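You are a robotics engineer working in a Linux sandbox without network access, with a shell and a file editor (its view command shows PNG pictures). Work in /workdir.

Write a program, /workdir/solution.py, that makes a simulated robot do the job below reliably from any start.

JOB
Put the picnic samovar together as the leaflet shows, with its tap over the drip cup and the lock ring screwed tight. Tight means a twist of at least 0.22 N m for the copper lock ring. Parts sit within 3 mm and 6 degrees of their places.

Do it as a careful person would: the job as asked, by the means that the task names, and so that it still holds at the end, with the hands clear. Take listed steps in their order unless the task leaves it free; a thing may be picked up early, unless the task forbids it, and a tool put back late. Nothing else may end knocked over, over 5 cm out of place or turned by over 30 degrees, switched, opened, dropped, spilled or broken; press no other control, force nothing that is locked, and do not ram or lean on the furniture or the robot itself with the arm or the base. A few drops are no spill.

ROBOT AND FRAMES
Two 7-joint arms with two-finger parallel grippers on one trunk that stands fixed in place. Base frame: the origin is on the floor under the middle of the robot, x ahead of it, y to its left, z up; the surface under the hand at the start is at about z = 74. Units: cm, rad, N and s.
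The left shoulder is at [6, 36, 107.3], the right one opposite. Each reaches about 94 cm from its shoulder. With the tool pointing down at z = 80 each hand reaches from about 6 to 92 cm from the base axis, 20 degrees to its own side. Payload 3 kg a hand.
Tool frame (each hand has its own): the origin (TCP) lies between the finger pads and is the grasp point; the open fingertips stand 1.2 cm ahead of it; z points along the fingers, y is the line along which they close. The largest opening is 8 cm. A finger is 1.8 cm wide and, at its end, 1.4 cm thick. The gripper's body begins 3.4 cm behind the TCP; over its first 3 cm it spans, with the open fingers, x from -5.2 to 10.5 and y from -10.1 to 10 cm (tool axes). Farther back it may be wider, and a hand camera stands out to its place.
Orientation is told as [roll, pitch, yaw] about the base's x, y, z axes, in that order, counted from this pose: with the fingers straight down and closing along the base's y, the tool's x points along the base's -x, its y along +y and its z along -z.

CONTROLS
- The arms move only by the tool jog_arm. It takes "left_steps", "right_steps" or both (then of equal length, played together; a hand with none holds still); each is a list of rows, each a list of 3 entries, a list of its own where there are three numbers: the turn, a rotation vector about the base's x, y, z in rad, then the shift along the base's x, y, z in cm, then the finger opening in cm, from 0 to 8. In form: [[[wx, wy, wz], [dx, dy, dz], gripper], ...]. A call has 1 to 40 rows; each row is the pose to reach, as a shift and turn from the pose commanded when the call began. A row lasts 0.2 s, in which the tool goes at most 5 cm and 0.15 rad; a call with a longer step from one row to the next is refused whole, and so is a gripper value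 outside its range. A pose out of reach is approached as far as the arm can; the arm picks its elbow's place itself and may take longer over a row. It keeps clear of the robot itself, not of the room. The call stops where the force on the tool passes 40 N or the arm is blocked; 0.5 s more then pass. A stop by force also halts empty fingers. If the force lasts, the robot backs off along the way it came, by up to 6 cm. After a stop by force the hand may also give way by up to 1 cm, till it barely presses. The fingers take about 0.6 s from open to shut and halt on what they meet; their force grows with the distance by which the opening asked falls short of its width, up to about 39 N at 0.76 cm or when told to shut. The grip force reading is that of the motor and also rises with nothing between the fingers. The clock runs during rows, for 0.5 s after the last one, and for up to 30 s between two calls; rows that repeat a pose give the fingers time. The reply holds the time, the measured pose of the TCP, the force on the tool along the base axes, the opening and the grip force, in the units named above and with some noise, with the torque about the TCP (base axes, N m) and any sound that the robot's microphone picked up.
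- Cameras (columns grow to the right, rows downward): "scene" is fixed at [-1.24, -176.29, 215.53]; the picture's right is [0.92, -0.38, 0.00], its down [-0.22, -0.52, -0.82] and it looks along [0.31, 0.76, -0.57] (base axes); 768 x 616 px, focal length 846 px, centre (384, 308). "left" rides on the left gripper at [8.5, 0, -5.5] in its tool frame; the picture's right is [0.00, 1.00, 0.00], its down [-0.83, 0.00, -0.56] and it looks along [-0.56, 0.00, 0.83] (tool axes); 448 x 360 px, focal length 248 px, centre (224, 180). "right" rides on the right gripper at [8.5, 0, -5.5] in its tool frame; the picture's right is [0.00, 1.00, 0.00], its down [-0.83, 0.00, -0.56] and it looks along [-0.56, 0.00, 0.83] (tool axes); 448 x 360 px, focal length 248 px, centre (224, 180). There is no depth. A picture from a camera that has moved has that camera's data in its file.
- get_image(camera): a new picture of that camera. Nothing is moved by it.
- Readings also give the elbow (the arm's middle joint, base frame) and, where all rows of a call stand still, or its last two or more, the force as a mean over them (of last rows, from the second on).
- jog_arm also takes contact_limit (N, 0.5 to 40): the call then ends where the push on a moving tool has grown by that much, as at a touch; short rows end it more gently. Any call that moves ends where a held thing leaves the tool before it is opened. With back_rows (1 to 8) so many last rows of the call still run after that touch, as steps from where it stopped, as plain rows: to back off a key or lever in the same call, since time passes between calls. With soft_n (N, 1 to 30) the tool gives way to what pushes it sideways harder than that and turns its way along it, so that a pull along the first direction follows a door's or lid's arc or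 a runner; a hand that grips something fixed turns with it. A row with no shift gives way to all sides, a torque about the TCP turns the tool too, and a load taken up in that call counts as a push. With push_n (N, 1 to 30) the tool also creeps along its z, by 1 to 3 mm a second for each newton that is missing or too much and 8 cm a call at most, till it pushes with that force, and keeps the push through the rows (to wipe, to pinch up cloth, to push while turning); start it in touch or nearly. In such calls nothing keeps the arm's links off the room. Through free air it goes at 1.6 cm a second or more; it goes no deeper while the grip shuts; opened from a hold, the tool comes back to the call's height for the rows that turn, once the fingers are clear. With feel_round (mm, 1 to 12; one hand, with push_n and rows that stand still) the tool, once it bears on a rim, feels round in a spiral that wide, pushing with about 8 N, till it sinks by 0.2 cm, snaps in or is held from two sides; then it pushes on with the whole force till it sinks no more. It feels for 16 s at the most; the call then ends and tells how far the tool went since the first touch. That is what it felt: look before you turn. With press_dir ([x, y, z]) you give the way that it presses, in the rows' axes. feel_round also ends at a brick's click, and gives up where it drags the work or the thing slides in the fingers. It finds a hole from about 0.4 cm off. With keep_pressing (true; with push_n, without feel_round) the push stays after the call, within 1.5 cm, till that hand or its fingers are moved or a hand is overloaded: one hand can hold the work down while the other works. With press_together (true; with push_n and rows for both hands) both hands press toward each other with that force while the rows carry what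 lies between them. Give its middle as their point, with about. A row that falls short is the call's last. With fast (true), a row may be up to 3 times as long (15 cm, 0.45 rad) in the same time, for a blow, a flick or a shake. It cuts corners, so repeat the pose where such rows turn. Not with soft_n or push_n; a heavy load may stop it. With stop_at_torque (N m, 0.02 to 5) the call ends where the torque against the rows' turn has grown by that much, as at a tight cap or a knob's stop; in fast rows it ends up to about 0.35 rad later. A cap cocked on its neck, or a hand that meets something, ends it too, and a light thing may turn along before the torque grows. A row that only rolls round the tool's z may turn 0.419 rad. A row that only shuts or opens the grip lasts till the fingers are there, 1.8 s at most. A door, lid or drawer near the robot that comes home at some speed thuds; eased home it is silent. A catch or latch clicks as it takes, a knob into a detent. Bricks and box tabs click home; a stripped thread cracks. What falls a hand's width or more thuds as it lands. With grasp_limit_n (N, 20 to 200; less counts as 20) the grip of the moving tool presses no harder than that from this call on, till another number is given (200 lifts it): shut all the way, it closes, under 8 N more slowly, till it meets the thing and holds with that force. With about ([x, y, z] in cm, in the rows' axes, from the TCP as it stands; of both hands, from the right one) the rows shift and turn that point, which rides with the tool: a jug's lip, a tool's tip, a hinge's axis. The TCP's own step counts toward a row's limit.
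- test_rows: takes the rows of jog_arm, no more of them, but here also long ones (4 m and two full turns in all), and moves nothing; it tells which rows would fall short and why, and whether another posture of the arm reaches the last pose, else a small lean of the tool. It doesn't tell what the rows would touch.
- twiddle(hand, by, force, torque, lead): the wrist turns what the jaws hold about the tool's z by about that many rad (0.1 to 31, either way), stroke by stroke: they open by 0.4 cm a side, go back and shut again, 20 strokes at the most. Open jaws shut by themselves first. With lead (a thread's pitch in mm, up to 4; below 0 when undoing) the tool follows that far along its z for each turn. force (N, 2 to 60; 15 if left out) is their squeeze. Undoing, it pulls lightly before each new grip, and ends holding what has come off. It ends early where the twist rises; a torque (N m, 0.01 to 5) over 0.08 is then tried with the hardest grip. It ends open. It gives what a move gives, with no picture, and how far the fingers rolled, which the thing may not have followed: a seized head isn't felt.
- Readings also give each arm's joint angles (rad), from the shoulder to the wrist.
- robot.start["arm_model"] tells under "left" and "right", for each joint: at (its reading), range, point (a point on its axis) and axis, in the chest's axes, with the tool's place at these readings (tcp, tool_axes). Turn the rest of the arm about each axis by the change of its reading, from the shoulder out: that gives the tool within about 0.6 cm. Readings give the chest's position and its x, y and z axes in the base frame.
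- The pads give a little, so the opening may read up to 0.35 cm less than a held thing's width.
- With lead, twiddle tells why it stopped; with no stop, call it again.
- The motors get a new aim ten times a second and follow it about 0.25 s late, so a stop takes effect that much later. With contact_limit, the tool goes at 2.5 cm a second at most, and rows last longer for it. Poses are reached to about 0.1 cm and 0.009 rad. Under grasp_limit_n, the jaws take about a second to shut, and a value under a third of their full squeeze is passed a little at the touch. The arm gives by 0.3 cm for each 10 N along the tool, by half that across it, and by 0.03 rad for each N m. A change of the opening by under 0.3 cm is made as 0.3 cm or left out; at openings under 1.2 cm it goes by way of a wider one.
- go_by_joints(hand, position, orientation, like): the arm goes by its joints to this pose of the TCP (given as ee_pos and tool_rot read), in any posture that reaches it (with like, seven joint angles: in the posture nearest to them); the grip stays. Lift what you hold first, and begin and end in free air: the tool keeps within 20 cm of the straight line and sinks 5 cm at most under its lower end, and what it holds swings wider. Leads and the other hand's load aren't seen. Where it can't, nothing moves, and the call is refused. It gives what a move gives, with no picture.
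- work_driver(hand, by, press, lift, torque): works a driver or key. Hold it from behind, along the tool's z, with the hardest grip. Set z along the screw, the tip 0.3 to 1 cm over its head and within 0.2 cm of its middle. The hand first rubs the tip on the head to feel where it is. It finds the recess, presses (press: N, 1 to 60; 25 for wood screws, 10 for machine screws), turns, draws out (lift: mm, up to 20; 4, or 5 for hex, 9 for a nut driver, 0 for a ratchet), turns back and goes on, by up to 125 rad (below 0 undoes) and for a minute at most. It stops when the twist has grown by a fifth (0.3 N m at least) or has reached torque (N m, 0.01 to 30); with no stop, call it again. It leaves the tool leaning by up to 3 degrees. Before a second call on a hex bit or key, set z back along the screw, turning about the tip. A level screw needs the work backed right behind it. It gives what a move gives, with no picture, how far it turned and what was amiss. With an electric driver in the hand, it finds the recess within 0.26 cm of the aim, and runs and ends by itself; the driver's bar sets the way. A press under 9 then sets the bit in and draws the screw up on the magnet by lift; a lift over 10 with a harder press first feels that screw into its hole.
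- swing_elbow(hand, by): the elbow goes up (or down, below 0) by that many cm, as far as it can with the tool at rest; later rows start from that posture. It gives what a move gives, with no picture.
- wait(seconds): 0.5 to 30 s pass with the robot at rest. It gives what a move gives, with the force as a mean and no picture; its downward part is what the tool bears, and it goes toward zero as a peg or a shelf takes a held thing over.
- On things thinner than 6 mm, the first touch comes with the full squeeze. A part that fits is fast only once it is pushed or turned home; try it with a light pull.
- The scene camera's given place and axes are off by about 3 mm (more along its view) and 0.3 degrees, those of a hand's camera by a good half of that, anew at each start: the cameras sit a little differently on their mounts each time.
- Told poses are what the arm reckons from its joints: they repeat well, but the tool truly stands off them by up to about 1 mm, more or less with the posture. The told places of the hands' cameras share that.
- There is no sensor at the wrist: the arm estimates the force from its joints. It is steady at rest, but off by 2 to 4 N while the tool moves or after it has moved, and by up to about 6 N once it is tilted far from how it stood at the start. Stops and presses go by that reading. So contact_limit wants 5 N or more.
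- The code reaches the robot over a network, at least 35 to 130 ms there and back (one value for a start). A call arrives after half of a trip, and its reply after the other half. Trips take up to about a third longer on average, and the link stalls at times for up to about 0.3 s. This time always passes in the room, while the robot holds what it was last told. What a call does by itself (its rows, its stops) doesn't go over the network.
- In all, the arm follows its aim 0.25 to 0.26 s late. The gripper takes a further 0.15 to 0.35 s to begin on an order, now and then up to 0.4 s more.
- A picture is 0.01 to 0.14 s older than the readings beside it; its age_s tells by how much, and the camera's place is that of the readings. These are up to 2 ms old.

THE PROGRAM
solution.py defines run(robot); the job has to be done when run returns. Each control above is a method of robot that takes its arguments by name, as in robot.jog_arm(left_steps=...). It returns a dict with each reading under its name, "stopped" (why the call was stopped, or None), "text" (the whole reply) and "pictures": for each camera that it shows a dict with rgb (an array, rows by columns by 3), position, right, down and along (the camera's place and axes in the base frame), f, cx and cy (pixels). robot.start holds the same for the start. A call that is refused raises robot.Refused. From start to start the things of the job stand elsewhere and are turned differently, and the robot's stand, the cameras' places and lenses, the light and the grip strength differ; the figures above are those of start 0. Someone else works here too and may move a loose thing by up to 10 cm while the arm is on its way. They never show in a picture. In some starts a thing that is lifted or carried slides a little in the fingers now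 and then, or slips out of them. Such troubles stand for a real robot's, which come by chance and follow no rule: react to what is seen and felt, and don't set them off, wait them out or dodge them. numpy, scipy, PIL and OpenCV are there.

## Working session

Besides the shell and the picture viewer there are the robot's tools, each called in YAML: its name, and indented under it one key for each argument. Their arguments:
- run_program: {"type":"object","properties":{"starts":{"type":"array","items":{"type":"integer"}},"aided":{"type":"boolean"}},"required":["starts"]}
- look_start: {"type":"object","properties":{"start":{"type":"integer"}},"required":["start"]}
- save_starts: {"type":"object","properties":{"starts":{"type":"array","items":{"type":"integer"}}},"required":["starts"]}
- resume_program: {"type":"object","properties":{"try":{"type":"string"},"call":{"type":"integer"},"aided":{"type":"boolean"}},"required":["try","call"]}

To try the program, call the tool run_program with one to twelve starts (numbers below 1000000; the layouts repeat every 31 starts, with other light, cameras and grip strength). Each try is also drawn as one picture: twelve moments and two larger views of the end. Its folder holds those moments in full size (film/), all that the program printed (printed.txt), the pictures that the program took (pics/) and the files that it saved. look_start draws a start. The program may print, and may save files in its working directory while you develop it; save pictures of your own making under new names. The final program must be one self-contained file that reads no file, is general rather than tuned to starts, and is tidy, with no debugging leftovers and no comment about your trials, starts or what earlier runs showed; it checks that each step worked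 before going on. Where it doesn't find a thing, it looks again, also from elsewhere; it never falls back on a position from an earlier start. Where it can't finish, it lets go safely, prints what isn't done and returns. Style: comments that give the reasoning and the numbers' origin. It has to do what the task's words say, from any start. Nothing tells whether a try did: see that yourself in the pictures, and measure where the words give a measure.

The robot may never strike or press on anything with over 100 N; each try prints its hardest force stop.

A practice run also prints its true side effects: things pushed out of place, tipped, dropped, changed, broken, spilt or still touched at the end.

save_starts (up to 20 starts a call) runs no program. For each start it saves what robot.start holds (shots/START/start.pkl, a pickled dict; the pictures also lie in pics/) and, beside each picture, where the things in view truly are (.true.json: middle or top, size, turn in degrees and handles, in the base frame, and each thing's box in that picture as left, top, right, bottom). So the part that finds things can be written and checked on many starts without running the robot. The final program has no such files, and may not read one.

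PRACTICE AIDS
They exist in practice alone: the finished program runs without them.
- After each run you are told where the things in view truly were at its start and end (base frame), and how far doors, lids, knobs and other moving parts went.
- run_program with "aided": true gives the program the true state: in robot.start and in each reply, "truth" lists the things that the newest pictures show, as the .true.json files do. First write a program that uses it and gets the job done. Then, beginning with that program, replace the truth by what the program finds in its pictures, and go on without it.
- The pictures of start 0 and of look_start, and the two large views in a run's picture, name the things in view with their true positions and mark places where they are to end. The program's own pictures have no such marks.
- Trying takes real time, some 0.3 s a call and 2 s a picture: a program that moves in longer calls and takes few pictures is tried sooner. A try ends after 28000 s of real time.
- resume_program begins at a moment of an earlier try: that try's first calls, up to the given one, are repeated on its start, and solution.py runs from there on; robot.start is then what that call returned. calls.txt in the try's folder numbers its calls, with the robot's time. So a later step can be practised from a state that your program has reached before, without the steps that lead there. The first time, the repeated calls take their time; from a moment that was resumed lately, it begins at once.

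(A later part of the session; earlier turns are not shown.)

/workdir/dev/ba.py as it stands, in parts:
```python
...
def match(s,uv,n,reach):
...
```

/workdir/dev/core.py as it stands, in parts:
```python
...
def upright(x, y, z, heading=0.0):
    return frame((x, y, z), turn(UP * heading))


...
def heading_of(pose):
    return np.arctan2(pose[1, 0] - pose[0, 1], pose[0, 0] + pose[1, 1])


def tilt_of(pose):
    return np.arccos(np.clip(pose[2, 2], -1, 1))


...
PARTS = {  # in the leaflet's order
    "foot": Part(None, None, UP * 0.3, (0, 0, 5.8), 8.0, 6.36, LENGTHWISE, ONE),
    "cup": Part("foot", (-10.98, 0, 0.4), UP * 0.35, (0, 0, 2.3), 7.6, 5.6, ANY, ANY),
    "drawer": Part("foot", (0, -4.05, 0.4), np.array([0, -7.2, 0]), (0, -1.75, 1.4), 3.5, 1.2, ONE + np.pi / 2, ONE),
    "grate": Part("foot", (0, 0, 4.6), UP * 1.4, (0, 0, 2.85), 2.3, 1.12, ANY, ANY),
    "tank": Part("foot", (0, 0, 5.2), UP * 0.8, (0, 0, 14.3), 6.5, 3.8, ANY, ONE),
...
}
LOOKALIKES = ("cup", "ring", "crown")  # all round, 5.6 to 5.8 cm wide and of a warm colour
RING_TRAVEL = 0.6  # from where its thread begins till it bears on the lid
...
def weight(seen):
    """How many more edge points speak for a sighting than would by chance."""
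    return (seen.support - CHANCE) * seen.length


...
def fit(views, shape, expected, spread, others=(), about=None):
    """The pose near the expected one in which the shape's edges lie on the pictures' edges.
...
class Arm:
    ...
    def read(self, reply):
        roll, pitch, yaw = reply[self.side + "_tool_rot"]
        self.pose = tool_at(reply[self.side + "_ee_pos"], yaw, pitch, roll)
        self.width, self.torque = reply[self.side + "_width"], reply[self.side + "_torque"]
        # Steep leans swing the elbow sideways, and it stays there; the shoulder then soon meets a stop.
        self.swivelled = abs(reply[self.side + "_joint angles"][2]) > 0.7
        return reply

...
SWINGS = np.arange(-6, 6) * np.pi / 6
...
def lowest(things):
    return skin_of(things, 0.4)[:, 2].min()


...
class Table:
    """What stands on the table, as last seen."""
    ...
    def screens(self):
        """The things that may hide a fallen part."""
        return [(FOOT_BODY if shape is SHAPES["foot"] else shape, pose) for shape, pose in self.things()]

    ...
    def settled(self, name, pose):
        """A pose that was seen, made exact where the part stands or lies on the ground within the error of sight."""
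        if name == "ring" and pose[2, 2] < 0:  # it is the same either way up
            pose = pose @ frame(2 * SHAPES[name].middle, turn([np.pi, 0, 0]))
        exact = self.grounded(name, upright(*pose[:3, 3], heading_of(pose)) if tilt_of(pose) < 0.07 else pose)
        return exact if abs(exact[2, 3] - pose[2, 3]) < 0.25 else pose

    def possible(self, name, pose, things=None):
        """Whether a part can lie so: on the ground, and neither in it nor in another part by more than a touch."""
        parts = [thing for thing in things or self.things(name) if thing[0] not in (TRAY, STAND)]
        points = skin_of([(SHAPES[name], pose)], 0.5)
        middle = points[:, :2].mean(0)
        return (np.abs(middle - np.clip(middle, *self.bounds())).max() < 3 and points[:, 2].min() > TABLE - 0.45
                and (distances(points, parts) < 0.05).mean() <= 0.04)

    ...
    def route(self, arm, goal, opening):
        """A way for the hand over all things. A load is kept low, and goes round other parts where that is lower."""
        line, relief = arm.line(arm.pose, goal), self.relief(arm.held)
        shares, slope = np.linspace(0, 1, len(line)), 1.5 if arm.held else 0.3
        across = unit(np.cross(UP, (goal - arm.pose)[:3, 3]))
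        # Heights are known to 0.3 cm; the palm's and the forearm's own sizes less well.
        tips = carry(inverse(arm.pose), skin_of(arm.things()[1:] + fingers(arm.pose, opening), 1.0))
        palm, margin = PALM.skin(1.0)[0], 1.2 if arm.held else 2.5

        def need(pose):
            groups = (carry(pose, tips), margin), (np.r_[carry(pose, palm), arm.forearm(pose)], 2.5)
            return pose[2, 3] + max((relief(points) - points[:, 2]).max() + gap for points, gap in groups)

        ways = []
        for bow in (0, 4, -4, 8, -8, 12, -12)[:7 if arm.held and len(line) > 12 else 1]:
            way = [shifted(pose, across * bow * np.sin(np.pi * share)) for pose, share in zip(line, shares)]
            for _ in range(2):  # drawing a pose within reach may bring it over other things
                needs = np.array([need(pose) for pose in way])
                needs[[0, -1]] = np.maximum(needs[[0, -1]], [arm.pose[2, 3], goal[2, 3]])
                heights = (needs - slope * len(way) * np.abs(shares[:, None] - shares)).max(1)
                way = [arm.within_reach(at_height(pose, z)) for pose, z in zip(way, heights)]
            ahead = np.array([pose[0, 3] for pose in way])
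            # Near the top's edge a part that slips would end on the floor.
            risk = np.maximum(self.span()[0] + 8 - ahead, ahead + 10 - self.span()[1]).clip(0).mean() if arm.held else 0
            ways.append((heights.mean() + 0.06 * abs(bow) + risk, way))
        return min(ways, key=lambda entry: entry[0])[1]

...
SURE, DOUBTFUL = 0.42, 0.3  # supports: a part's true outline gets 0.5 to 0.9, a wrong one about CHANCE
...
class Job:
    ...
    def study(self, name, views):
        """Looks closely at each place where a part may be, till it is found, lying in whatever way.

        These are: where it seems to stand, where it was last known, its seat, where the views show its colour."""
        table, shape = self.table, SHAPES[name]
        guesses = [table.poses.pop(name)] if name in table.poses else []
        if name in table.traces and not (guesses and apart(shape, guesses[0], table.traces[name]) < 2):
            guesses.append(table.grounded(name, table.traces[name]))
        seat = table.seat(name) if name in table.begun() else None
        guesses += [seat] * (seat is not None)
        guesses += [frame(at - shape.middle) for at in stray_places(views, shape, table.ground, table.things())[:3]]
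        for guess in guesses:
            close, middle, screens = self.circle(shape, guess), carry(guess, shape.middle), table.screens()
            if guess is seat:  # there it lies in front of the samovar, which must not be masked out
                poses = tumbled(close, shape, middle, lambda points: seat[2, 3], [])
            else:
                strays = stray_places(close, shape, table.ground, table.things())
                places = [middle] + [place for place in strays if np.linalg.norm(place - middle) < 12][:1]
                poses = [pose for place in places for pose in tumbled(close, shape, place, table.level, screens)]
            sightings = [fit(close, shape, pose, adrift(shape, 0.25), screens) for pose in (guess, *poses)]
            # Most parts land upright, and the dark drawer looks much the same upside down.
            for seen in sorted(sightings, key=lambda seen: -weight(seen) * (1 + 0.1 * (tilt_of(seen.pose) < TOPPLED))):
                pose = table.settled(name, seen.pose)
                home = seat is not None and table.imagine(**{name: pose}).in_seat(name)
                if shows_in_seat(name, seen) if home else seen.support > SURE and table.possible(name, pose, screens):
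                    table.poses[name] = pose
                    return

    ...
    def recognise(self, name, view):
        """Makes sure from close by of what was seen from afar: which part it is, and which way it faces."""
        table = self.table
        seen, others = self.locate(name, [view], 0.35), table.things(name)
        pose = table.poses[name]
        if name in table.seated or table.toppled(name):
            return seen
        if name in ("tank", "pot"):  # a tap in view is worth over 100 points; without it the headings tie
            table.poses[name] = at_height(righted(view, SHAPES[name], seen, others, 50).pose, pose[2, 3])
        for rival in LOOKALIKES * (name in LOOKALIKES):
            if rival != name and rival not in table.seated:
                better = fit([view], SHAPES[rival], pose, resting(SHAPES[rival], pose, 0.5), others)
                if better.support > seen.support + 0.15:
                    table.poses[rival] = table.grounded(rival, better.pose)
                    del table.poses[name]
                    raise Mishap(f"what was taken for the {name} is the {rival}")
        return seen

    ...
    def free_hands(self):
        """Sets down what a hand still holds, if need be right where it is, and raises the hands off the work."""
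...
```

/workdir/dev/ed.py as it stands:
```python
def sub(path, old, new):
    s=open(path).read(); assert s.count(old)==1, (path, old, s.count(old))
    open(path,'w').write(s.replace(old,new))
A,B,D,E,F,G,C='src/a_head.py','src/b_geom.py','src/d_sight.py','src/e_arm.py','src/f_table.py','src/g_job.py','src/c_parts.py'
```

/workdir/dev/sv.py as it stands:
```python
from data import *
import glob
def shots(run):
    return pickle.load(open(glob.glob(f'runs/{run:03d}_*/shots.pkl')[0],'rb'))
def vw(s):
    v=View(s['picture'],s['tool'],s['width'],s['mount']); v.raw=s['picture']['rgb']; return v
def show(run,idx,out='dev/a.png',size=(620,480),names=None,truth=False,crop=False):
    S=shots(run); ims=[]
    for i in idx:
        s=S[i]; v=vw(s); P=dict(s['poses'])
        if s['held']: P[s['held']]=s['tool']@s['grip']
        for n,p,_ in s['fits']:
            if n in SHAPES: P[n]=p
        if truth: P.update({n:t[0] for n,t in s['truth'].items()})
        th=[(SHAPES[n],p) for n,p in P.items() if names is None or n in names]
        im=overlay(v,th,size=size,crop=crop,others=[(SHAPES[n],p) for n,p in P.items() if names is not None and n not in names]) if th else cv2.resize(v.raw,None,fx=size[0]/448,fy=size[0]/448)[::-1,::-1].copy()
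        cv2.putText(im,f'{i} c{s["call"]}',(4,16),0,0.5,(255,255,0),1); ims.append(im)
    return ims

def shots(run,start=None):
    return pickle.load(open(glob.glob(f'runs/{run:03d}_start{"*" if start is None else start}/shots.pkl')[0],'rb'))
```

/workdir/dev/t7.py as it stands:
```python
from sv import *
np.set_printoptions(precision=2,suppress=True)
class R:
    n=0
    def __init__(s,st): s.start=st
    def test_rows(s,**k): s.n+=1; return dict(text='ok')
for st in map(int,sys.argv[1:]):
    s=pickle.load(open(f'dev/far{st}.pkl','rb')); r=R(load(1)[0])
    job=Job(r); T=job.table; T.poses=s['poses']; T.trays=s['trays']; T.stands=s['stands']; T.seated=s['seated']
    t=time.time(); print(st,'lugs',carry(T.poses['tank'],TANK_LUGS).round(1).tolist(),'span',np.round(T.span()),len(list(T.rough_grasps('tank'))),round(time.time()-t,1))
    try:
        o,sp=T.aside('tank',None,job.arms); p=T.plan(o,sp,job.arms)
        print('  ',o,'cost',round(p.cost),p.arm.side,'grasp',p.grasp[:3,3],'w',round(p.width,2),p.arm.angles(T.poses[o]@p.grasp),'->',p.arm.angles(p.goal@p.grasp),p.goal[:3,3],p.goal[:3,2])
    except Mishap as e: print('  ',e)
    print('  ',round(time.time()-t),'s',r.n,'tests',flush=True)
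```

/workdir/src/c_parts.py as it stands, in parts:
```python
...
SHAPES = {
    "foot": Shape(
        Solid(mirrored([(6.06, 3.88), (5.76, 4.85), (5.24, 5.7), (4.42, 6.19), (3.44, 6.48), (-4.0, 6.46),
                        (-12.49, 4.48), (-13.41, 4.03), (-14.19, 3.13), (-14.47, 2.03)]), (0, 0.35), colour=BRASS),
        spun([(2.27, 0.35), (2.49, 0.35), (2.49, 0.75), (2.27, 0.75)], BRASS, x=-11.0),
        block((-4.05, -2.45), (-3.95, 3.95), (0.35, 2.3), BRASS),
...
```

```bash
cd /workdir && awk -F'[][ ]+' '$2>=164 && $2<=420' runs/062_start54/log.txt | grep -v "  test" | cut -c1-170 | head -48; for s in 55 58; do echo == $s; grep -E "STUDIED|MISHAP in (survey|aside)" runs/062_start$s/log.txt | cut -c1-100 | tail -12; done; cat /tmp/o1 | tail -3
```

```text
[164   323]   look 39 right
[164   323]     fit tank [37, 38, 39] s0.25 sup 0.10 sh 0.96 n2819 [75.59 -0.35 73.68] h12.7 t1.4 d[-0.26 -0.02 -0.34] ERR [-1.44 -6.35  0.08] h2.7 tt9
[164   323]     fit tank [37, 38, 39] s0.25 sup 0.66 sh 1.00 n2731 [77.12  7.12 75.34] h9.6 t8.9 d[-0.39  0.5  -0.05] ERR [0.1  1.12 1.74] h-0.4 tt9
[164   323]     fit tank [37, 38, 39] s0.25 sup 0.54 sh 0.91 n2482 [77.14  7.13 75.34] h102.3 t9.0 d[-0.49  0.09  0.26] ERR [0.11 1.13 1.74] h92.3 tt9
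[164   323]     fit tank [37, 38, 39] s0.25 sup 0.57 sh 0.86 n2332 [77.11  7.13 75.35] h82.4 t9.0 d[ 0.26  0.46 -0.19] ERR [0.09 1.14 1.75] h72.4 tt9
[164   323]     fit tank [37, 38, 39] s0.25 sup 0.49 sh 1.00 n2519 [77.15  7.24 75.31] h-96.7 t9.5 d[-0.38 -0.93  0.56] ERR [0.12 1.24 1.71] h-106.7 tt9
[164   323]     fit tank [37, 38, 39] s0.25 sup 0.49 sh 0.97 n2618 [77.16  7.2  75.33] h57.1 t9.4 d[-0.33 -0.7   0.04] ERR [0.14 1.21 1.73] h47.1 tt9
[164   323]     fit tank [37, 38, 39] s0.25 sup 0.27 sh 1.00 n2773 [80.59  9.33 76.63] h8.8 t34.2 d[-0.1  -0.26  0.23] ERR [3.57 3.34 3.03] h-1.2 tt9
[164   323]     fit tank [37, 38, 39] s0.25 sup 0.50 sh 1.00 n2601 [77.11  7.11 75.34] h137.4 t8.9 d[0.17 0.7  0.33] ERR [0.09 1.11 1.74] h127.4 tt9
[164   323]     fit tank [37, 38, 39] s0.25 sup 0.20 sh 1.00 n2830 [79.41  9.9  75.81] h26.7 t28.6 d[-0.17 -0.04 -0.12] ERR [2.39 3.9  2.21] h16.7 tt9
[164   323]     fit tank [37, 38, 39] s0.25 sup 0.58 sh 1.00 n2506 [77.21  7.22 75.34] h-170.2 t9.6 d[-0.84 -0.3  -0.04] ERR [0.18 1.22 1.74] h179.8 tt9
[164   323]     fit tank [37, 38, 39] s0.25 sup 0.49 sh 1.00 n2581 [77.12  7.13 75.34] h-34.2 t9.0 d[ 0.22 -0.15  0.08] ERR [0.09 1.14 1.74] h-44.2 tt9
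[164   323]     fit tank [37, 38, 39] s0.25 sup 0.57 sh 0.86 n2332 [77.12  7.13 75.34] h75.2 t9.0 d[ 0.03 -0.12  0.39] ERR [0.09 1.14 1.74] h65.2 tt9
[164   323]     fit tank [37, 38, 39] s0.25 sup 0.51 sh 1.00 n2623 [77.13  7.13 75.34] h-57.4 t9.0 d[-0.19  0.13  0.72] ERR [0.1  1.13 1.74] h-67.4 tt9
[164   323]     fit tank [37, 38, 39] s0.25 sup 0.31 sh 1.00 n2475 [77.08  7.21 74.71] h168.0 t8.5 d[-0.11  0.26  0.61] ERR [0.05 1.22 1.11] h158.0 tt9
[164   323]     fit tank [37, 38, 39] s0.25 sup 0.22 sh 1.00 n2784 [81.19  8.98 76.49] h9.8 t34.5 d[-0.22 -0.11  0.19] ERR [4.16 2.99 2.89] h-0.2 tt9
[164   323]     fit tank [37, 38, 39] s0.25 sup 0.27 sh 1.00 n2577 [78.35  6.63 75.25] h-139.1 t8.8 d[-0.43  0.53  0.4 ] ERR [1.32 0.63 1.65] h-149.1 tt9
[164   323]     fit tank [37, 38, 39] s0.25 sup 0.16 sh 1.00 n2664 [78.43  9.85 74.18] h135.5 t19.8 d[ 0.07 -0.04 -0.09] ERR [1.4  3.85 0.58] h125.5 tt9
[164   323] STUDIED tank [77.12  7.12 75.34] h9.6 t8.9 83s TRUE (array([77.03,  6.  , 73.6 ]), 9, 164)
[164   323] INSPECT cup 
[165   345]   jog_ r 10  [64.67, -5.46, 97.35] [-0.002, 0.005, 0.0] F [-0.1, 0.5, 0.1] w 7.97 0.0  
[166   347]   jog_ r 7  [64.78, -5.48, 86.93] [-0.002, 0.002, 0.004] F [-1.3, 0.6, 1.3] w 7.97 0.0  
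[167   347]   look 40 right
[167   347]     fit foot [40] s0.1 sup 0.54 sh 0.83 n811 [75.42 -2.76 74.03] h14.4 t0.0 d[ 0.04 -0.04  0.03] ERR [0.16 0.03 0.03] h0.4 tt0
[167   347]     fit cup [40] s0.15 sup 0.90 sh 1.00 n261 [64.85 -5.54 74.49] h-75.4 t0.3 d[ 0.07 -0.05  0.09] ERR [ 0.05 -0.04  0.09] h0.0 tt0
[167   347] CHECK_SEAT cup off [ 0.06 -0.06  0.  ] askew -0.0
[167   347] STAND_UP tank
[167   347] SHIFT tank 
[229   347] PLAN tank cost 1.3 left grasp [-1.08  0.    0.08] w3.8 put [-1.08 -0.13 -0.  ] goal [81.57 15.76 74.6 ] h9.4 t0.0
[230   362]   jog_ r 2  [64.72, -5.45, 92.61] [-0.002, 0.0, 0.004] F [-0.9, 0.7, 0.5] w 7.97 0.1  
[231   366]   jog_ r 11  [46.11, -39.98, 105.05] [0.0, 0.002, 0.004] F [-2.5, 1.1, 1.4] w 7.97 0.1  
[232   367]   jog_ r 2  [45.92, -39.98, 105.03] [0.003, -0.007, -0.005] F [-2.0, 0.1, 2.3] w 7.97 0.0  
[233   371]   jog_ l 13  [76.64, 4.59, 97.48] [0.075, 0.002, -1.08] F [0.8, 0.5, -0.2] w 4.87 0.0  
[234   372]   jog_ l 2  [76.58, 4.6, 97.41] [0.077, 0.007, -1.079] F [2.6, -0.7, -0.1] w 4.87 0.0  
[235   372]   look 41 left
[235   372]     fit tank [41] s0.175 sup 0.69 sh 0.99 n857 [77.09  7.25 75.34] h9.8 t9.3 d[-0.03  0.14  0.  ] ERR [0.07 1.26 1.74] h-0.2 tt9
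[235   372] GRASP tank  
[236   375]   jog_ l 10 {'contact_limit': 8} [76.82, 4.74, 93.26] [0.085, 0.007, -1.079] F [0.6, -1.1, 2.0] w 4.87 0.0  
[237   375]   look 42 left
[237   375]     fit tank [42] s0.05 sup 0.69 sh 0.99 n816 [77.11  7.24 75.35] h9.9 t9.3 d[ 0.02 -0.02  0.01] ERR [0.08 1.24 1.75] h-0.1 tt9
[238   377]   jog_ l 8 {'contact_limit': 8} [76.96, 4.89, 90.25] [0.085, 0.007, -1.079] F [1.5, 0.7, 2.0] w 4.87 0.0  
[239   377]   look 43 left
[239   377]     fit tank [43] s0.05 sup 0.69 sh 0.96 n758 [77.12  7.25 75.38] h9.9 t9.3 d[0.01 0.01 0.02] ERR [0.09 1.25 1.78] h-0.1 tt9
[239   377]     watch tank:0.69/1.0 foot:0.58/0.3
[240   379]   jog_ l 3  [76.96, 4.88, 90.26] [0.084, 0.007, -1.079] F [1.7, 0.7, 2.0] w 3.72 31.1  
[241   380]   jog_ l 3  [76.98, 4.93, 91.77] [0.084, 0.005, -1.079] F [0.4, 1.2, -6.2] w 3.72 30.6  
[241   380] WAY_OUT [0. 0. 0.]
[242   382]   jog_ l 2  [76.97, 4.89, 94.3] [0.084, 0.005, -1.079] F [0.9, 0.2, -5.7] w 3.67 29.7  
== 55
[339   653] STUDIED tank NOT FOUND 288s TRUE (array([96.08, 12.96, 70.8 ]), 87, 339)
[339   653] MISHAP in survey the tank is nowhere to be seen
[423   863] STUDIED tank NOT FOUND 480s TRUE (array([96.08, 12.96, 70.8 ]), 87, 423)
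[423   863] MISHAP in survey the tank is nowhere to be seen
[487  1103] STUDIED tank [86.09  9.38 79.18] h47.0 t87.5 131s TRUE (array([96.08, 12.96, 70.8 ]), 87
[554  1135] MISHAP in aside neither hand can take the tank where it lies
[578  1290] STUDIED tank [86.16  9.38 79.16] h47.1 t87.4 92s TRUE (array([96.08, 12.96, 70.8 ]), 87,
[645  1324] MISHAP in aside neither hand can take the tank where it lies
[669  1472] STUDIED tank [86.13  9.38 79.18] h47.3 t87.5 71s TRUE (array([96.08, 12.96, 70.8 ]), 87,
[736  1506] MISHAP in aside neither hand can take the tank where it lies
[760  1617] STUDIED tank [86.13  9.38 79.18] h47.1 t87.5 43s TRUE (array([96.08, 12.96, 70.8 ]), 87,
[827  1645] MISHAP in aside neither hand can take the tank where it lies
== 58
[282   566] STUDIED tank NOT FOUND 284s TRUE (array([ 86.41, -14.08,  66.5 ]), 60, 282)
[282   566] MISHAP in survey the tank is nowhere to be seen
[348   724] STUDIED tank [ 80.81 -13.43  76.84] h97.1 t60.2 172s TRUE (array([ 86.41, -14.08,  66.5 
[379   745] MISHAP in aside neither hand can take the tank where it lies
[427   908] STUDIED tank [ 80.83 -13.39  76.83] h110.0 t60.5 105s TRUE (array([ 86.41, -14.08,  66.5
[452   943] MISHAP in aside neither hand can take the tank where it lies
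[476  1067] STUDIED tank [ 80.84 -13.39  76.95] h109.2 t60.3 46s TRUE (array([ 86.41, -14.08,  66.5 
[499  1091] MISHAP in aside neither hand can take the tank where it lies
[523  1208] STUDIED tank [ 80.82 -13.4   77.03] h109.7 t60.3 96s TRUE (array([ 86.41, -14.08,  66.5 
[550  1243] MISHAP in aside neither hand can take the tank where it lies
[574  1394] STUDIED tank [ 80.83 -13.41  76.98] h109.5 t60.3 70s TRUE (array([ 86.41, -14.08,  66.5 
[601  1428] MISHAP in aside neither hand can take the tank where it lies
52 lugs [[87.8, 7.3, 86.3], [84.2, 19.7, 84.1], [95.2, 11.7, 76.3]] span [55. 91.] 246 1.7
   tank cost 24 left grasp [0.   7.8  9.62] w 1.26 [-1.05 -0.3  -0.  ] -> [-1.05 -0.3  -0.  ] [74.17 21.31 79.15] [0.66 0.72 0.19]
   9 s 26 tests
```

```bash
cd /workdir && pkill -f t7.py; cat > dev/t8.py <<'E'
import re,sys
run,st,a,b=sys.argv[1:5]; best={}; first={}
for l in open(f'runs/{int(run):03d}_start{st}/log.txt'):
    m=re.match(r'\[\s*(\d+)\s+\d+\]\s+fit (\w+) (\[[\d, ]+\]) s0.25 sup ([\d.]+) sh \S+ n\d+ (\[.*?\] h\S+ t\S+)',l)
    if m and int(a)<=int(m[1])<=int(b):
        k=(m[1],m[2],m[3]); first.setdefault(k,m[5]); best[k]=max(best.get(k,(0,'')),(float(m[4]),m[5]))
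for k in best: print(*k,'guess',first[k],'best',*best[k])
E
python dev/t8.py 62 55 255 490; echo; python dev/t8.py 62 58 198 350; echo; python dev/t8.py 62 60 420 490; echo;  python dev/t8.py 62 51 285 351; awk -F'[][ ]+' '$2>=242 && $2<=262' runs/062_start54/log.txt | grep -v "  test" | cut -c1-150 | head -14
```

```text
301 tank [70, 71, 72] guess [72.48  3.08 74.08] h-6.9 t0.9 best 0.15 [65.38 -3.52 77.11] h-146.7 t65.8
310 tank [73, 74, 75] guess [72.3   3.11 79.09] h-7.3 t1.0 best 0.13 [63.08  2.2  80.07] h141.1 t41.2
319 tank [76, 77, 78] guess [94.68 10.94 70.67] h0.4 t0.6 best 0.36 [86.14  9.47 79.27] h-103.0 t89.0
328 tank [79, 80, 81] guess [ 89.34 -56.31  70.49] h0.7 t0.7 best 0.28 [ 77.93 -60.26  75.25] h174.6 t45.7
339 tank [82, 83, 84] guess [54.64 -8.41 70.83] h0.4 t1.2 best 0.27 [ 42.42 -24.31  78.81] h126.5 t76.5
385 tank [94, 95, 96] guess [72.81  2.69 74.15] h-8.6 t1.5 best 0.15 [65.74 -3.63 76.95] h-146.1 t66.7
394 tank [97, 98, 99] guess [72.51  3.02 79.33] h-7.3 t0.5 best 0.14 [62.75  2.77 81.26] h132.4 t41.4
403 tank [100, 101, 102] guess [94.19 11.88 70.3 ] h0.1 t0.8 best 0.33 [86.19  9.46 79.08] h11.2 t88.2
412 tank [103, 104, 105] guess [ 89.6  -56.56  70.49] h0.3 t0.9 best 0.25 [ 83.53 -59.77  75.59] h-11.2 t47.4
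423 tank [106, 107, 108] guess [54.68 -8.03 70.59] h-0.3 t0.3 best 0.27 [ 42.31 -12.75  78.99] h104.7 t76.0
469 tank [118, 119, 120] guess [72.71  2.56 74.1 ] h-9.2 t0.2 best 0.15 [65.61 -3.64 77.1 ] h-149.6 t66.1
478 tank [121, 122, 123] guess [72.5   3.08 79.28] h-7.0 t0.4 best 0.14 [72.67  5.8  89.37] h128.9 t117.3
487 tank [124, 125, 126] guess [94.01 11.99 70.35] h1.3 t2.0 best 0.49 [86.09  9.38 79.11] h47.0 t87.5

246 tank [57, 58, 59] guess [71.84 -7.27 74.09] h4.2 t0.5 best 0.16 [ 65.91 -15.05  76.87] h-140.3 t67.8
255 tank [60, 61, 62] guess [71.5  -7.23 79.12] h5.0 t0.1 best 0.17 [ 67.76 -14.98  84.87] h-132.8 t79.0
264 tank [63, 64, 65] guess [ 88.85 -14.53  70.58] h-0.8 t0.2 best 0.5 [ 80.84 -13.45  76.87] h112.6 t60.1
273 tank [66, 67, 68] guess [ 63.97 -69.04  70.65] h-1.7 t0.9 best 0.32 [ 42.38 -67.    82.77] h93.5 t97.3
282 tank [69, 70, 71] guess [54.82 -8.33 70.74] h-0.3 t0.2 best 0.22 [63.78 -7.43 83.72] h31.1 t101.8
330 tank [81, 82, 83] guess [71.89 -6.85 74.09] h4.6 t0.3 best 0.13 [63.54 -1.67 80.16] h174.2 t81.0
339 tank [84, 85, 86] guess [71.48 -7.76 79.04] h3.9 t0.7 best 0.14 [61.57 -6.32 80.37] h101.7 t46.3
348 tank [87, 88, 89] guess [ 89.87 -14.48  70.47] h0.0 t0.4 best 0.43 [ 80.81 -13.43  76.88] h97.1 t60.2

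470 tank [104, 105, 106] guess [73.69 -3.77 73.99] h-14.7 t0.8 best 0.2 [65.92 -9.85 77.13] h-150.4 t66.7
479 tank [107, 108, 109] guess [73.34 -4.23 79.15] h-15.0 t1.0 best 0.15 [74.1  -5.39 84.16] h-99.4 t76.3
490 tank [110, 111, 112] guess [92.33  2.36 70.55] h0.7 t0.9 best 0.12 [92.33  2.36 70.55] h0.7 t0.9

333 tank [75, 76, 77] guess [76.25  1.54 73.87] h-16.2 t0.7 best 0.18 [91.43 12.56 84.68] h73.8 t126.1
342 tank [78, 79, 80] guess [75.55  0.27 79.13] h-16.6 t0.2 best 0.18 [73.48  7.8  87.48] h23.8 t92.8
351 tank [81, 82, 83] guess [91.38 13.04 70.46] h-1.7 t0.7 best 0.46 [83.46  7.11 78.83] h29.7 t82.4
[242   382]   jog_ l 2  [76.97, 4.89, 94.3] [0.084, 0.005, -1.079] F [0.9, 0.2, -5.7] w 3.67 29.7  
[243   383]   jog_ l 5  [81.56, 15.86, 92.09] [0.004, -0.131, -1.082] F [1.6, 1.2, -5.5] w 3.67 30.0  
[244   384]   jog_ l 2  [81.62, 15.82, 92.21] [-0.004, -0.129, -1.08] F [0.8, 1.3, -5.5] w 3.67 29.8  
[245   384]   look 44 left
[245   384]     fit tank* [44] s0.06 sup 0.30 sh 0.93 n743 [81.88 15.34 77.13] h8.8 t1.5 d[ 0.36 -0.39 -0.01] ERR [-0.02  0.19  1.13] h-4.2 tt6
[245   384]     fit tank* [44] s0.35 sup 0.70 sh 0.94 n750 [82.29 14.5  77.17] h13.1 t5.6 d[ 0.76 -1.23  0.03] ERR [ 0.39 -0.64  1.17] h0.1 tt6
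[247   387]   jog_ l 7  [81.54, 15.82, 90.92] [0.004, -0.035, -1.141] F [1.1, 0.7, -4.5] w 3.67 29.5  
[248   389]   jog_ l 9 {'contact_limit': 6} [81.56, 15.71, 89.82] [-0.004, -0.033, -1.148] F [0.5, 1.7, -3.8] w 3.67 29.5 stopped in row 8 (left hand)
[248   389] LET_GO left 
[249   390]   jog_ l 3  [81.57, 15.81, 89.81] [-0.004, -0.033, -1.148] F [0.6, 0.5, 0.6] w 4.87 0.1  
[250   392]   jog_ l 5  [81.55, 15.72, 95.66] [-0.004, -0.033, -1.148] F [0.8, 0.5, -2.2] w 4.87 0.1  
[250   392] STUDY tank
[251   393]   jog_ l 2  [81.6, 15.79, 101.24] [-0.004, -0.035, -1.148] F [0.7, 0.4, 0.0] w 4.87 0.1  
[252   394]   jog_ l 1  [78.63, 15.22, 102.36] [0.002, 0.005, -1.101] F [0.1, 0.1, -0.4] w 7.97 0.0  
```

```bash
cd /workdir && awk -F'[][ ]+' '$2>=259 && $2<=330' runs/062_start54/log.txt | grep -v "  test\|s0.25\|look\|search" | cut -c1-190 | head -22; grep -E "^\[264" runs/062_start58/log.txt | grep "sup 0.[3-9]" | cut -c1-120; grep -n "^ANY\|^HALF\|^ONE\|ANY," src/c_parts.py | head -2
```

```text
[259   403]   jog_ l 2  [78.68, 15.2, 102.34] [0.002, 0.005, 1.1] F [2.0, 0.5, -0.1] w 7.97 0.0  
[260   403] STUDIED tank [81.49 15.6  74.6 ] h9.2 t0.0 51s TRUE (array([81.53, 15.65, 74.6 ]), 0, 260)
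[260   403] PLAN tank cost 1.2 left grasp [-0.36 -0.1   0.  ] w3.8 put [-0.27 -0.1   0.  ] goal [75.42 -2.75 79.2 ] h14.4 t0.0
[261   424]   jog_ l 13  [81.47, 15.55, 96.69] [0.002, -0.101, -0.368] F [0.2, 0.2, 0.3] w 6.47 0.1  
[262   425]   jog_ l 2  [81.48, 15.58, 96.57] [0.0, -0.101, -0.363] F [0.6, -0.4, 0.5] w 6.47 0.0  
[263   425]     fit tank [48] s0.35 sup 0.65 sh 0.91 n855 [81.52 15.61 74.62] h9.1 t0.0 d[0.03 0.01 0.02] ERR [-0.01 -0.04  0.02] h0.1 tt0
[263   425] GRASP tank  
[264   428]   jog_ l 10 {'contact_limit': 8} [81.56, 15.62, 92.4] [0.0, -0.101, -0.363] F [2.5, 0.6, 1.9] w 6.47 0.0  
[265   428]     fit tank [49] s0.1 sup 0.69 sh 0.91 n821 [81.53 15.63 74.64] h9.2 t0.0 d[0.01 0.02 0.04] ERR [ 0.   -0.01  0.04] h0.2 tt0
[266   431]   jog_ l 8 {'contact_limit': 8} [81.59, 15.66, 88.98] [0.0, -0.101, -0.363] F [1.8, 1.1, 0.7] w 6.47 0.0  
[267   431]     fit tank [50] s0.1 sup 0.67 sh 0.89 n764 [81.56 15.63 74.63] h9.2 t0.0 d[ 0.02 -0.01  0.03] ERR [ 0.03 -0.02  0.03] h0.2 tt0
[267   431]     watch tank:0.67/0.9 foot:0.71/0.3
[268   433]   jog_ l 3  [81.57, 15.61, 88.97] [0.002, -0.101, -0.363] F [2.3, 1.2, 0.6] w 3.8 30.6  
[269   434]   jog_ l 3  [81.57, 15.67, 90.44] [0.002, -0.101, -0.363] F [1.3, 0.8, -8.4] w 3.8 31.3  
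[269   434] WAY_OUT [0. 0. 0.]
[269   434] PUT left 
[270   437]   jog_ l 9  [75.45, -2.75, 97.9] [0.003, -0.098, -0.274] F [0.4, 1.2, -5.0] w 3.8 31.2  
[271   438]   jog_ l 2  [75.4, -2.77, 97.88] [0.003, -0.098, -0.274] F [0.7, 0.9, -4.4] w 3.8 30.4  
[272   438]     fit tank* [51] s0.06 sup 0.62 sh 0.86 n738 [75.32 -2.72 83.51] h14.4 t0.3 d[-0.03  0.02  0.  ] ERR [-0.07  0.09  0.11] h0.4 tt0
[272   438]     fit tank* [51] s0.35 sup 0.62 sh 0.86 n738 [75.32 -2.71 83.51] h14.5 t0.3 d[-0.03  0.03  0.  ] ERR [-0.07  0.09  0.11] h0.5 tt0
[272   438]     fit foot [51] s0.2 sup 0.75 sh 0.23 n220 [75.46 -2.73 73.88] h13.8 t0.0 d[ 0.05  0.02 -0.12] ERR [ 0.21  0.06 -0.12] h-0.2 tt0
[273   440]   jog_ l 4  [75.46, -2.72, 95.28] [-0.003, -0.103, -0.281] F [1.2, 1.0, -5.2] w 3.8 30.9  
[264   509]     fit tank [63, 64, 65] s0.25 sup 0.50 sh 1.00 n1880 [ 80.84 -13.45  76.87] h112.6 t60.1 d[ 0.1   0.07 -0.
[264   509]     fit tank [63, 64, 65] s0.25 sup 0.31 sh 1.00 n1480 [ 80.36 -13.7   77.91] h129.0 t67.8 d[-0.01  0.06  0.
[264   509]     fit tank [63, 64, 65] s0.25 sup 0.42 sh 1.00 n1949 [ 80.78 -13.5   76.96] h102.9 t59.9 d[-0.18 -0.15 -0.
[264   509]     fit tank [63, 64, 65] s0.25 sup 0.42 sh 1.00 n1820 [ 80.84 -13.41  76.87] h-128.3 t60.2 d[-0.13 -0.29  0
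[264   509]     fit tank [63, 64, 65] s0.25 sup 0.41 sh 1.00 n1606 [ 80.68 -13.53  77.03] h106.7 t61.4 d[ 0.32 -0.   -0.
[264   509]     fit tank [63, 64, 65] s0.25 sup 0.36 sh 1.00 n1696 [ 80.79 -13.43  76.89] h-52.9 t60.6 d[ 0.1  -0.15 -0.
[264   509]     fit tank [63, 64, 65] s0.25 sup 0.35 sh 1.00 n1696 [ 80.74 -13.37  76.93] h65.9 t61.3 d[ 0.14 -0.02 -0.0
[264   509]     fit tank [63, 64, 65] s0.25 sup 0.37 sh 1.00 n2009 [ 80.81 -13.43  76.89] h-7.4 t60.6 d[-0.29  0.22  0.2
71:ANY, HALF, ONE = np.arange(24) * np.pi / 12, np.array([0, np.pi]), np.zeros(1)
76:    "cup": Part("foot", (-10.98, 0, 0.4), UP * 0.35, (0, 0, 2.3), 7.6, 5.6, ANY, ANY),
```

```bash
cd /workdir && cat > dev/t9.py <<'E'
from sv import *
np.set_printoptions(precision=2,suppress=True)
shape=SHAPES['tank']
for st,i in ((55,76),(55,100),(58,63),(58,87),(51,81)):
    S=shots(62,st); s=S[i+2]; close=[vw(x) for x in S[i:i+3]]
    T=Table(); T.poses=s['poses']; T.trays=s['trays']; T.stands=s['stands']; T.seated=s['seated']
    body=max((f for f in s['fits'] if f[0]=='tank'),key=lambda f:f[2])[1]; t=time.time()
    r=sorted((fit(close,shape,body@upright(0,0,0,spin),[0.1]*3+[0.01,0.01,0.15],T.screens(),about=body) for spin in SWINGS),key=weight)[::-1]
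    print(st,i,round(time.time()-t),[(round(x.support,2),round(weight(x)),round(np.degrees(heading_of(x.pose)),1),round(lowest([(shape,x.pose)]),2),bool(T.possible('tank',T.settled('tank',x.pose),T.screens()))) for x in r[:3]])
E
python dev/t9.py | sed 's/np.float64//g'
```

```text
55 76 4 [((0.46), 363, (46.7), (73.84), True), ((0.44), 330, (-134.2), (68.63), False), ((0.37), 205, (-164.8), (68.06), False)]
55 100 4 [((0.5), 424, (47.1), (73.87), True), ((0.47), 378, (-134.8), (68.49), False), ((0.38), 219, (-167.0), (68.05), False)]
58 63 4 [((0.53), 511, (109.0), (73.98), True), ((0.48), 392, (-70.0), (73.99), True), ((0.44), 324, (139.4), (69.91), False)]
58 87 6 [((0.54), 557, (109.0), (74.0), True), ((0.48), 424, (-71.5), (74.0), True), ((0.46), 372, (119.0), (72.46), False)]
51 81 5 [((0.54), 536, (32.0), (74.03), True), ((0.57), 485, (-147.6), (68.13), False), ((0.45), 307, (180.0), (71.19), False)]
```

```bash
cd /workdir && python - <<'E'
import sys; sys.path.append('/workdir/dev')
from ed import *
sub(C,'''LOOKALIKES = (''','''SPOUTED = ("tank", "pot")  # round bodies, whose turn shows only by their tap, spout and handles
LOOKALIKES = (''')
sub(G,'''if name in ("tank", "pot"):  # a tap''','''if name in SPOUTED:  # a tap''')
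sub(G,'''screens) for pose in (guess, *poses)]
''','''screens) for pose in (guess, *poses)]
            if name in SPOUTED and (body := max(sightings, key=weight)).support > DOUBTFUL:
                spread = [0.1, 0.1, 0.1, 0.01, 0.01, 0.15]  # only the turn round its own axis is left open
                sightings += [fit(close, shape, body.pose @ upright(0, 0, 0, spin), spread, screens, about=body.pose)
                              for spin in SWINGS]
''')
E
cat src/*.py > dev/core.py
cat > dev/mkmulti.py <<'E'
"mkmulti.py RUN:START:CALL ... : solution.py that resumes the whole job (with take_stock) from any of these moments"
import sys; sys.path.insert(0,'dev')
from sv import *
states={}
for a in sys.argv[2:]:
    run,start,call=map(int,a.split(':')); S=shots(run,start); s=[x for x in S if x['call']>call][0]
    t=[float(l.split()[1]) for l in open(glob.glob(f'runs/{run:03d}_start{start}/calls.txt')[0]) if l.split()[0]==str(call)][0]
    mounts={c:[x['mount'].tolist() for x in S if x['cam']==c][-1] for c in ('left','right')}
    states[t]=dict(poses={k:v.tolist() for k,v in s['poses'].items()},trays=[t.tolist() for t in s['trays']],stands=[t.tolist() for t in s['stands']],seated=s['seated'],mounts=mounts)
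src=open('dev/core.py').read()+open('dev/tail.py').read()+f'''
_STATES={states!r}
_plain=_jrun
def _resumed(self):
    _STATE=_STATES[min(_STATES,key=lambda t:abs(t-self.robot.start["time"]))]
    T=self.table; T.poses={{k:np.array(v) for k,v in _STATE['poses'].items()}}
    T.trays=[np.array(v) for v in _STATE['trays']]; T.stands=[np.array(v) for v in _STATE['stands']]; T.seated=list(_STATE['seated'])
    for arm in self.arms: arm.mounts=[np.array(_STATE['mounts'][arm.side])]*5
    self.site=T.poses['foot']; self.free_hands(); _plain(self)
_jrun=_resumed
if "{sys.argv[1]}" in PARTS:
    _steps = Job.open_steps
    Job.open_steps = lambda self: iter(()) if "{sys.argv[1]}" in self.table.seated else _steps(self)
    Job.review = lambda self: None
'''
open('solution.py','w').write(src); print(list(states))
E
python dev/mkmulti.py tank 62:51:283 62:52:113 62:55:253 62:58:196
```

```text
[490.1, 208.2, 452.2, 359.7]
```

resume_program:
  try: "062_start52"
  call: 113
  aided: true

```text
start 52: the program ran to its end; ended at 694 s after 286 calls; force stops 0; side effects: none; picture: runs/063_start52/film.png
truly, at the start (base frame, cm): samovar foot middle [81.0, -1.5, 77.0], turned -96.0 degrees; ash drawer middle [63.2, -28.0, 75.6], turned -86.0 degrees; samovar tank middle [76.5, 35.5, 82.5], turned -91.0 degrees; iron grate middle [72.2, 23.1, 76.0], turned -91.0 degrees; samovar ring lid middle [82.3, -37.4, 75.9], turned -86.0 degrees; tap key middle [63.2, 23.2, 77.2], turned -91.0 degrees; brass drip cup middle [62.8, 30.2, 75.9], turned -91.0 degrees; samovar crown middle [72.5, -40.0, 76.1], turned -86.0 degrees; blue china cover middle [64.0, -40.0, 76.1], turned -86.0 degrees; blue china pot middle [76.1, -25.6, 77.5], turned -86.0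 degrees; copper lock ring middle [62.6, 38.7, 75.2], turned -91.0 degrees; samovar tank tray middle [73.3, 31.6, 74.9], turned -91.0 degrees; china teapot tray middle [73.5, -31.9, 74.7], turned -86.0 degrees
truly, at the end (base frame, cm): samovar foot middle [70.5, 1.9, 77.0], turned -102.0 degrees; ash drawer middle [74.1, -1.1, 75.4], turned -102.0 degrees; samovar tank middle [71.9, 1.4, 87.1], turned -102.0 degrees; samovar ring lid middle [82.3, -37.4, 75.9], turned -86.0 degrees; tap key middle [63.5, 25.1, 77.2], turned -7.0 degrees; brass drip cup middle [64.0, 3.2, 75.7], turned -162.0 degrees; samovar crown middle [72.5, -40.0, 76.1], turned -86.0 degrees; blue china cover middle [64.0, -40.0, 76.1], turned -86.0 degrees; blue china pot middle [76.1, -25.6, 77.5], turned -86.0 degrees; copper lock ring middle [61.9, 40.9, 75.2], turned -86.0 degrees; china teapot tray middle [73.5, -31.9, 74.7], turned -86.0 degrees; samovar tank tray middle [73.1, 34.7, 74.9], turned -86.0 degrees
calls 286 time 693.4 pictures 49
```

```bash
cd /workdir && awk '/STUDIED tank/{f=1} f' runs/063_start52/log.txt | grep -v "  test\|s0.25\|look\|search\|tank\* \[.*,.*s0.1 " | cut -c1-175 | head -64; python - <<'E'
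import sys; sys.path.insert(0,'dev')
from sv import *
S=shots(63,52); print([S[i]['trays'][k][:2,3].round(1).tolist() for i in (0,5,-1) for k in (0,1)])
E
```

```text
[ 57   355] STUDIED tank [83.3   8.71 78.55] h77.6 t79.3 71s TRUE (array([90.99, 15.42, 69.6 ]), 79, 57)
[ 57   355] STAND_UP tank
[ 57   355] SHIFT tank 
[ 57   355] PLAN tank none
[ 73   355] PLAN tank cost 22.7 left grasp [-0.79 -0.3  -0.  ] w1.5982223357537606 put [-0.79 -0.3  -0.  ] goal [74.16 20.75 79.15] h77.6 t79.3
[ 73   355] ASIDE tank[74.16 20.75 79.15] h77.6 t79.3
[ 73   355] SHIFT tank 
[ 85   355] PLAN tank cost 22.7 left grasp [-0.79 -0.3  -0.  ] w1.5982223357537606 put [-0.79 -0.3  -0.  ] goal [74.16 20.75 79.15] h77.6 t79.3
[ 86   394]   jog_ l 16  [81.95, 22.1, 94.67] [0.003, -0.297, -0.789] F [0.8, -0.8, -0.9] w 2.67 0.0  
[ 87   395]   jog_ l 2  [81.9, 21.98, 94.82] [0.003, -0.297, -0.785] F [0.7, -0.8, -0.1] w 2.67 0.1  
[ 88   395]     fit tank [15] s0.175 sup 0.66 sh 0.90 n642 [83.25  8.78 78.54] h77.6 t79.3 d[-0.04  0.06 -0.  ] ERR [-7.73 -6.65  8.94] h23.6 tt79
[ 88   395] GRASP tank  
[ 89   398]   jog_ l 10 {'contact_limit': 8} [82.66, 21.16, 90.74] [0.002, -0.297, -0.785] F [0.9, 0.9, 1.9] w 2.67 0.1  
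[ 90   398]     fit tank [16] s0.05 sup 0.68 sh 0.80 n547 [83.28  8.74 78.54] h77.7 t79.2 d[ 0.02 -0.04 -0.  ] ERR [-7.71 -6.69  8.94] h23.7 tt79
[ 91   402]   jog_ l 15 {'contact_limit': 8} [84.13, 19.69, 84.14] [-0.005, -0.3, -0.783] F [1.6, 1.4, -0.3] w 2.67 0.1  
[ 92   402]     fit tank [17] s0.05 sup 0.60 sh 0.67 n350 [83.3   8.72 78.5 ] h77.9 t79.0 d[ 0.03 -0.01 -0.04] ERR [-7.68 -6.7   8.9 ] h23.9 tt79
[ 92   402]     watch lid:0.61/0.3 foot:0.61/0.2 tank:0.64/0.7
[ 93   404]   jog_ l 3  [84.17, 19.68, 84.19] [-0.002, -0.302, -0.787] F [1.1, -0.7, -0.3] w 1.29 39.9  
[ 94   405]   jog_ l 3  [84.11, 19.77, 85.73] [-0.002, -0.3, -0.786] F [-0.6, 1.1, -3.8] w 1.29 40.0  
[ 94   405] WAY_OUT [0. 0. 0.]
[ 95   408]   jog_ l 8  [75.01, 31.7, 87.24] [-0.009, -0.313, -0.784] F [0.9, -2.0, -5.9] w 1.27 39.9  
[ 96   409]   jog_ l 2  [75.18, 31.72, 87.23] [-0.014, -0.309, -0.786] F [0.7, -2.1, -4.5] w 1.27 39.4  
[ 97   409]     fit tank* [18] s0.06 sup 0.16 sh 0.63 n334 [74.46 20.63 81.74] h78.1 t79.8 d[ 0.2  -0.05  0.05] ERR [-6.14 -4.18 10.04] h53.1 tt100
[ 97   409]     fit tank* [18] s0.35 sup 0.25 sh 0.66 n346 [73.08 21.59 81.36] h81.8 t78.7 d[-1.18  0.91 -0.33] ERR [-7.53 -3.22  9.66] h56.8 tt100
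[ 98   410]   jog_ l 3  [75.07, 31.76, 85.93] [-0.002, -0.306, -0.787] F [1.2, 0.8, -3.9] w 1.27 40.3  
[ 99   412]   jog_ l 9 {'contact_limit': 6} [75.03, 31.87, 85.81] [0.002, -0.311, -0.789] F [1.3, 2.0, -3.8] w 1.27 40.7 stopped in row 4 (left hand): the force on the tool ch
[ 99   412] LET_GO left 
[100   414]   jog_ l 3  [75.09, 31.86, 85.78] [-0.001, -0.297, -0.787] F [0.7, 3.6, 1.6] w 2.69 1.2  
[101   416]   jog_ l 8  [75.03, 31.79, 95.56] [-0.001, -0.297, -0.787] F [1.4, 1.8, -1.6] w 2.67 0.1  
[101   416] STUDY tank
[102   417]   jog_ l 2  [75.05, 31.87, 99.97] [-0.004, -0.297, -0.785] F [0.2, -0.4, -1.5] w 2.67 0.0  
[103   418]   jog_ l 4  [80.17, 25.33, 103.04] [0.004, 0.004, -1.1] F [1.4, 1.4, 0.3] w 7.98 0.0  
[104   419]   jog_ l 2  [80.14, 25.14, 102.92] [-0.002, -0.003, -1.1] F [1.1, 0.4, 0.3] w 7.98 0.1  
[106   422]   jog_ l 10  [80.13, 25.38, 102.97] [0.0, -0.005, 0.003] F [-0.3, -0.2, -0.4] w 7.98 0.1  
[107   423]   jog_ l 2  [80.09, 25.27, 102.97] [0.003, 0.004, 0.0] F [0.1, 0.7, 0.5] w 7.98 0.1  
[109   425]   jog_ l 10  [80.2, 25.3, 103.0] [-0.004, 0.0, 1.098] F [0.3, -0.7, -0.6] w 7.98 0.1  
[110   426]   jog_ l 2  [80.11, 25.32, 103.03] [-0.005, 0.0, 1.096] F [0.6, -0.3, 0.2] w 7.98 0.1  
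[111   426] STUDIED tank [68.03 28.7  79.8 ] h-11.2 t87.6 29s TRUE (array([78.43, 31.65, 71.4 ]), 87, 111)
[133   426] PLAN tank cost 18.7 left grasp [ 0.11  0.21 -0.27] w3.8 put [ 0.14 -0.8  -0.  ] goal [66.38 27.74 75.86] h1.5 t29.2
[134   454]   jog_ l 9  [80.88, 36.13, 99.1] [-0.262, 0.213, 0.115] F [0.4, -0.9, -0.2] w 4.9 0.1  
[135   455]   jog_ l 3  [81.33, 36.2, 96.36] [-0.265, 0.208, 0.114] F [1.9, 0.7, -1.1] w 4.9 0.1  
[136   455]     fit tank [22] s0.175 sup 0.70 sh 0.79 n463 [68.05 28.71 79.79] h-11.5 t87.7 d[ 0.02  0.01 -0.01] ERR [-10.39  -2.94   8.39] h-20.5 tt87
[136   455] GRASP tank  
[137   458]   jog_ l 10 {'contact_limit': 8} [81.88, 35.01, 92.48] [-0.272, 0.211, 0.112] F [-0.2, 0.1, -0.2] w 4.9 0.0  
[138   458]     fit tank [23] s0.05 sup 0.70 sh 0.68 n401 [68.03 28.72 79.8 ] h-11.5 t87.9 d[-0.02  0.01  0.01] ERR [-10.4   -2.92   8.4 ] h-20.5 tt87
[139   464]   jog_ l 27 {'contact_limit': 8} [81.85, 31.29, 80.38] [-0.269, 0.219, 0.111] F [1.2, 0.2, -0.4] w 4.9 0.1  
[140   464]     fit tank [24] s0.05 sup 0.98 sh 0.06 n21 [68.05 28.71 79.89] h-11.6 t87.9 d[ 0.02 -0.01  0.08] ERR [-10.39  -2.93   8.49] h-20.6 tt87
[140   464]     watch
[141   465]   jog_ l 3  [81.87, 31.27, 80.39] [-0.267, 0.219, 0.113] F [2.2, -0.3, 2.4] w 3.75 40.5  
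[142   467]   jog_ l 3  [81.96, 31.26, 81.57] [-0.269, 0.208, 0.112] F [1.1, -0.3, -6.6] w 3.75 40.0  
[142   467] WAY_OUT [0. 0. 0.]
[143   470]   jog_ l 12  [73.0, 28.83, 90.99] [-0.004, -0.789, 0.155] F [0.1, 2.4, -5.5] w 3.68 39.5  
[144   471]   jog_ l 2  [73.16, 28.69, 90.64] [-0.003, -0.794, 0.147] F [1.1, 0.2, -3.9] w 3.68 40.4  
[145   471]     fit tank* [25] s0.06 sup 0.32 sh 0.09 n36 [66.58 27.82 78.17] h1.3 t28.7 d[ 0.2   0.09 -0.16] ERR [-4.97 -0.68  3.17] h7.3 tt17
[145   471]     fit tank* [25] s0.35 sup 0.55 sh 0.17 n75 [68.41 28.14 77.13] h1.1 t19.2 d[ 2.02  0.42 -1.2 ] ERR [-3.15 -0.36  2.13] h7.1 tt17
[147   474]   jog_ l 10  [73.4, 28.69, 89.59] [-0.012, -0.627, 0.164] F [0.8, 1.0, -5.9] w 3.68 40.3  
[148   476]   jog_ l 9 {'contact_limit': 6} [73.27, 28.72, 88.19] [-0.011, -0.616, 0.155] F [2.1, -0.1, -1.5] w 3.68 39.4 stopped in row 8 (left hand): the force on the tool c
[148   476] LET_GO left 
[149   478]   jog_ l 3  [73.3, 28.75, 88.26] [-0.009, -0.616, 0.155] F [1.2, 1.4, 1.3] w 4.88 0.0  
[150   479]   jog_ l 6  [73.28, 28.75, 95.59] [-0.009, -0.614, 0.155] F [1.1, 0.1, -0.6] w 4.88 0.0  
[150   479] STUDY tank
[151   480]   jog_ l 2  [73.27, 28.69, 99.01] [-0.009, -0.614, 0.155] F [0.5, 0.1, -1.5] w 4.88 0.1  
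[152   483]   jog_ l 12  [67.62, 28.34, 103.98] [0.0, -0.005, -1.101] F [2.5, 0.0, -0.9] w 7.98 0.0  
[153   484]   jog_ l 2  [67.54, 28.2, 104.02] [0.007, 0.001, -1.101] F [0.7, 1.0, -0.4] w 7.98 0.1  
[[73.0, -31.7], [72.7, 31.6], [72.7, 31.2], [73.0, -31.7], [72.7, 31.2], [73.0, -31.7]]
```

```bash
cd /workdir && python - <<'E'
import sys; sys.path.append('/workdir/dev')
from ed import *
sub(F,'''1.2 if arm.held else 2.5
''','''1.2 if arm.held else 2.5
        if arm.held == "tank" and tilt_of(arm.pose @ arm.grip) > 0.5:
            margin += 3  # its 5.5 N swing it down between the pads, by some 0.3 rad on a lever of 10 cm
''')
E
cat src/*.py > dev/core.py; python dev/mkmulti.py tank 62:51:283 62:52:113 62:55:253 62:58:196
```

```text
[490.1, 208.2, 452.2, 359.7]
```

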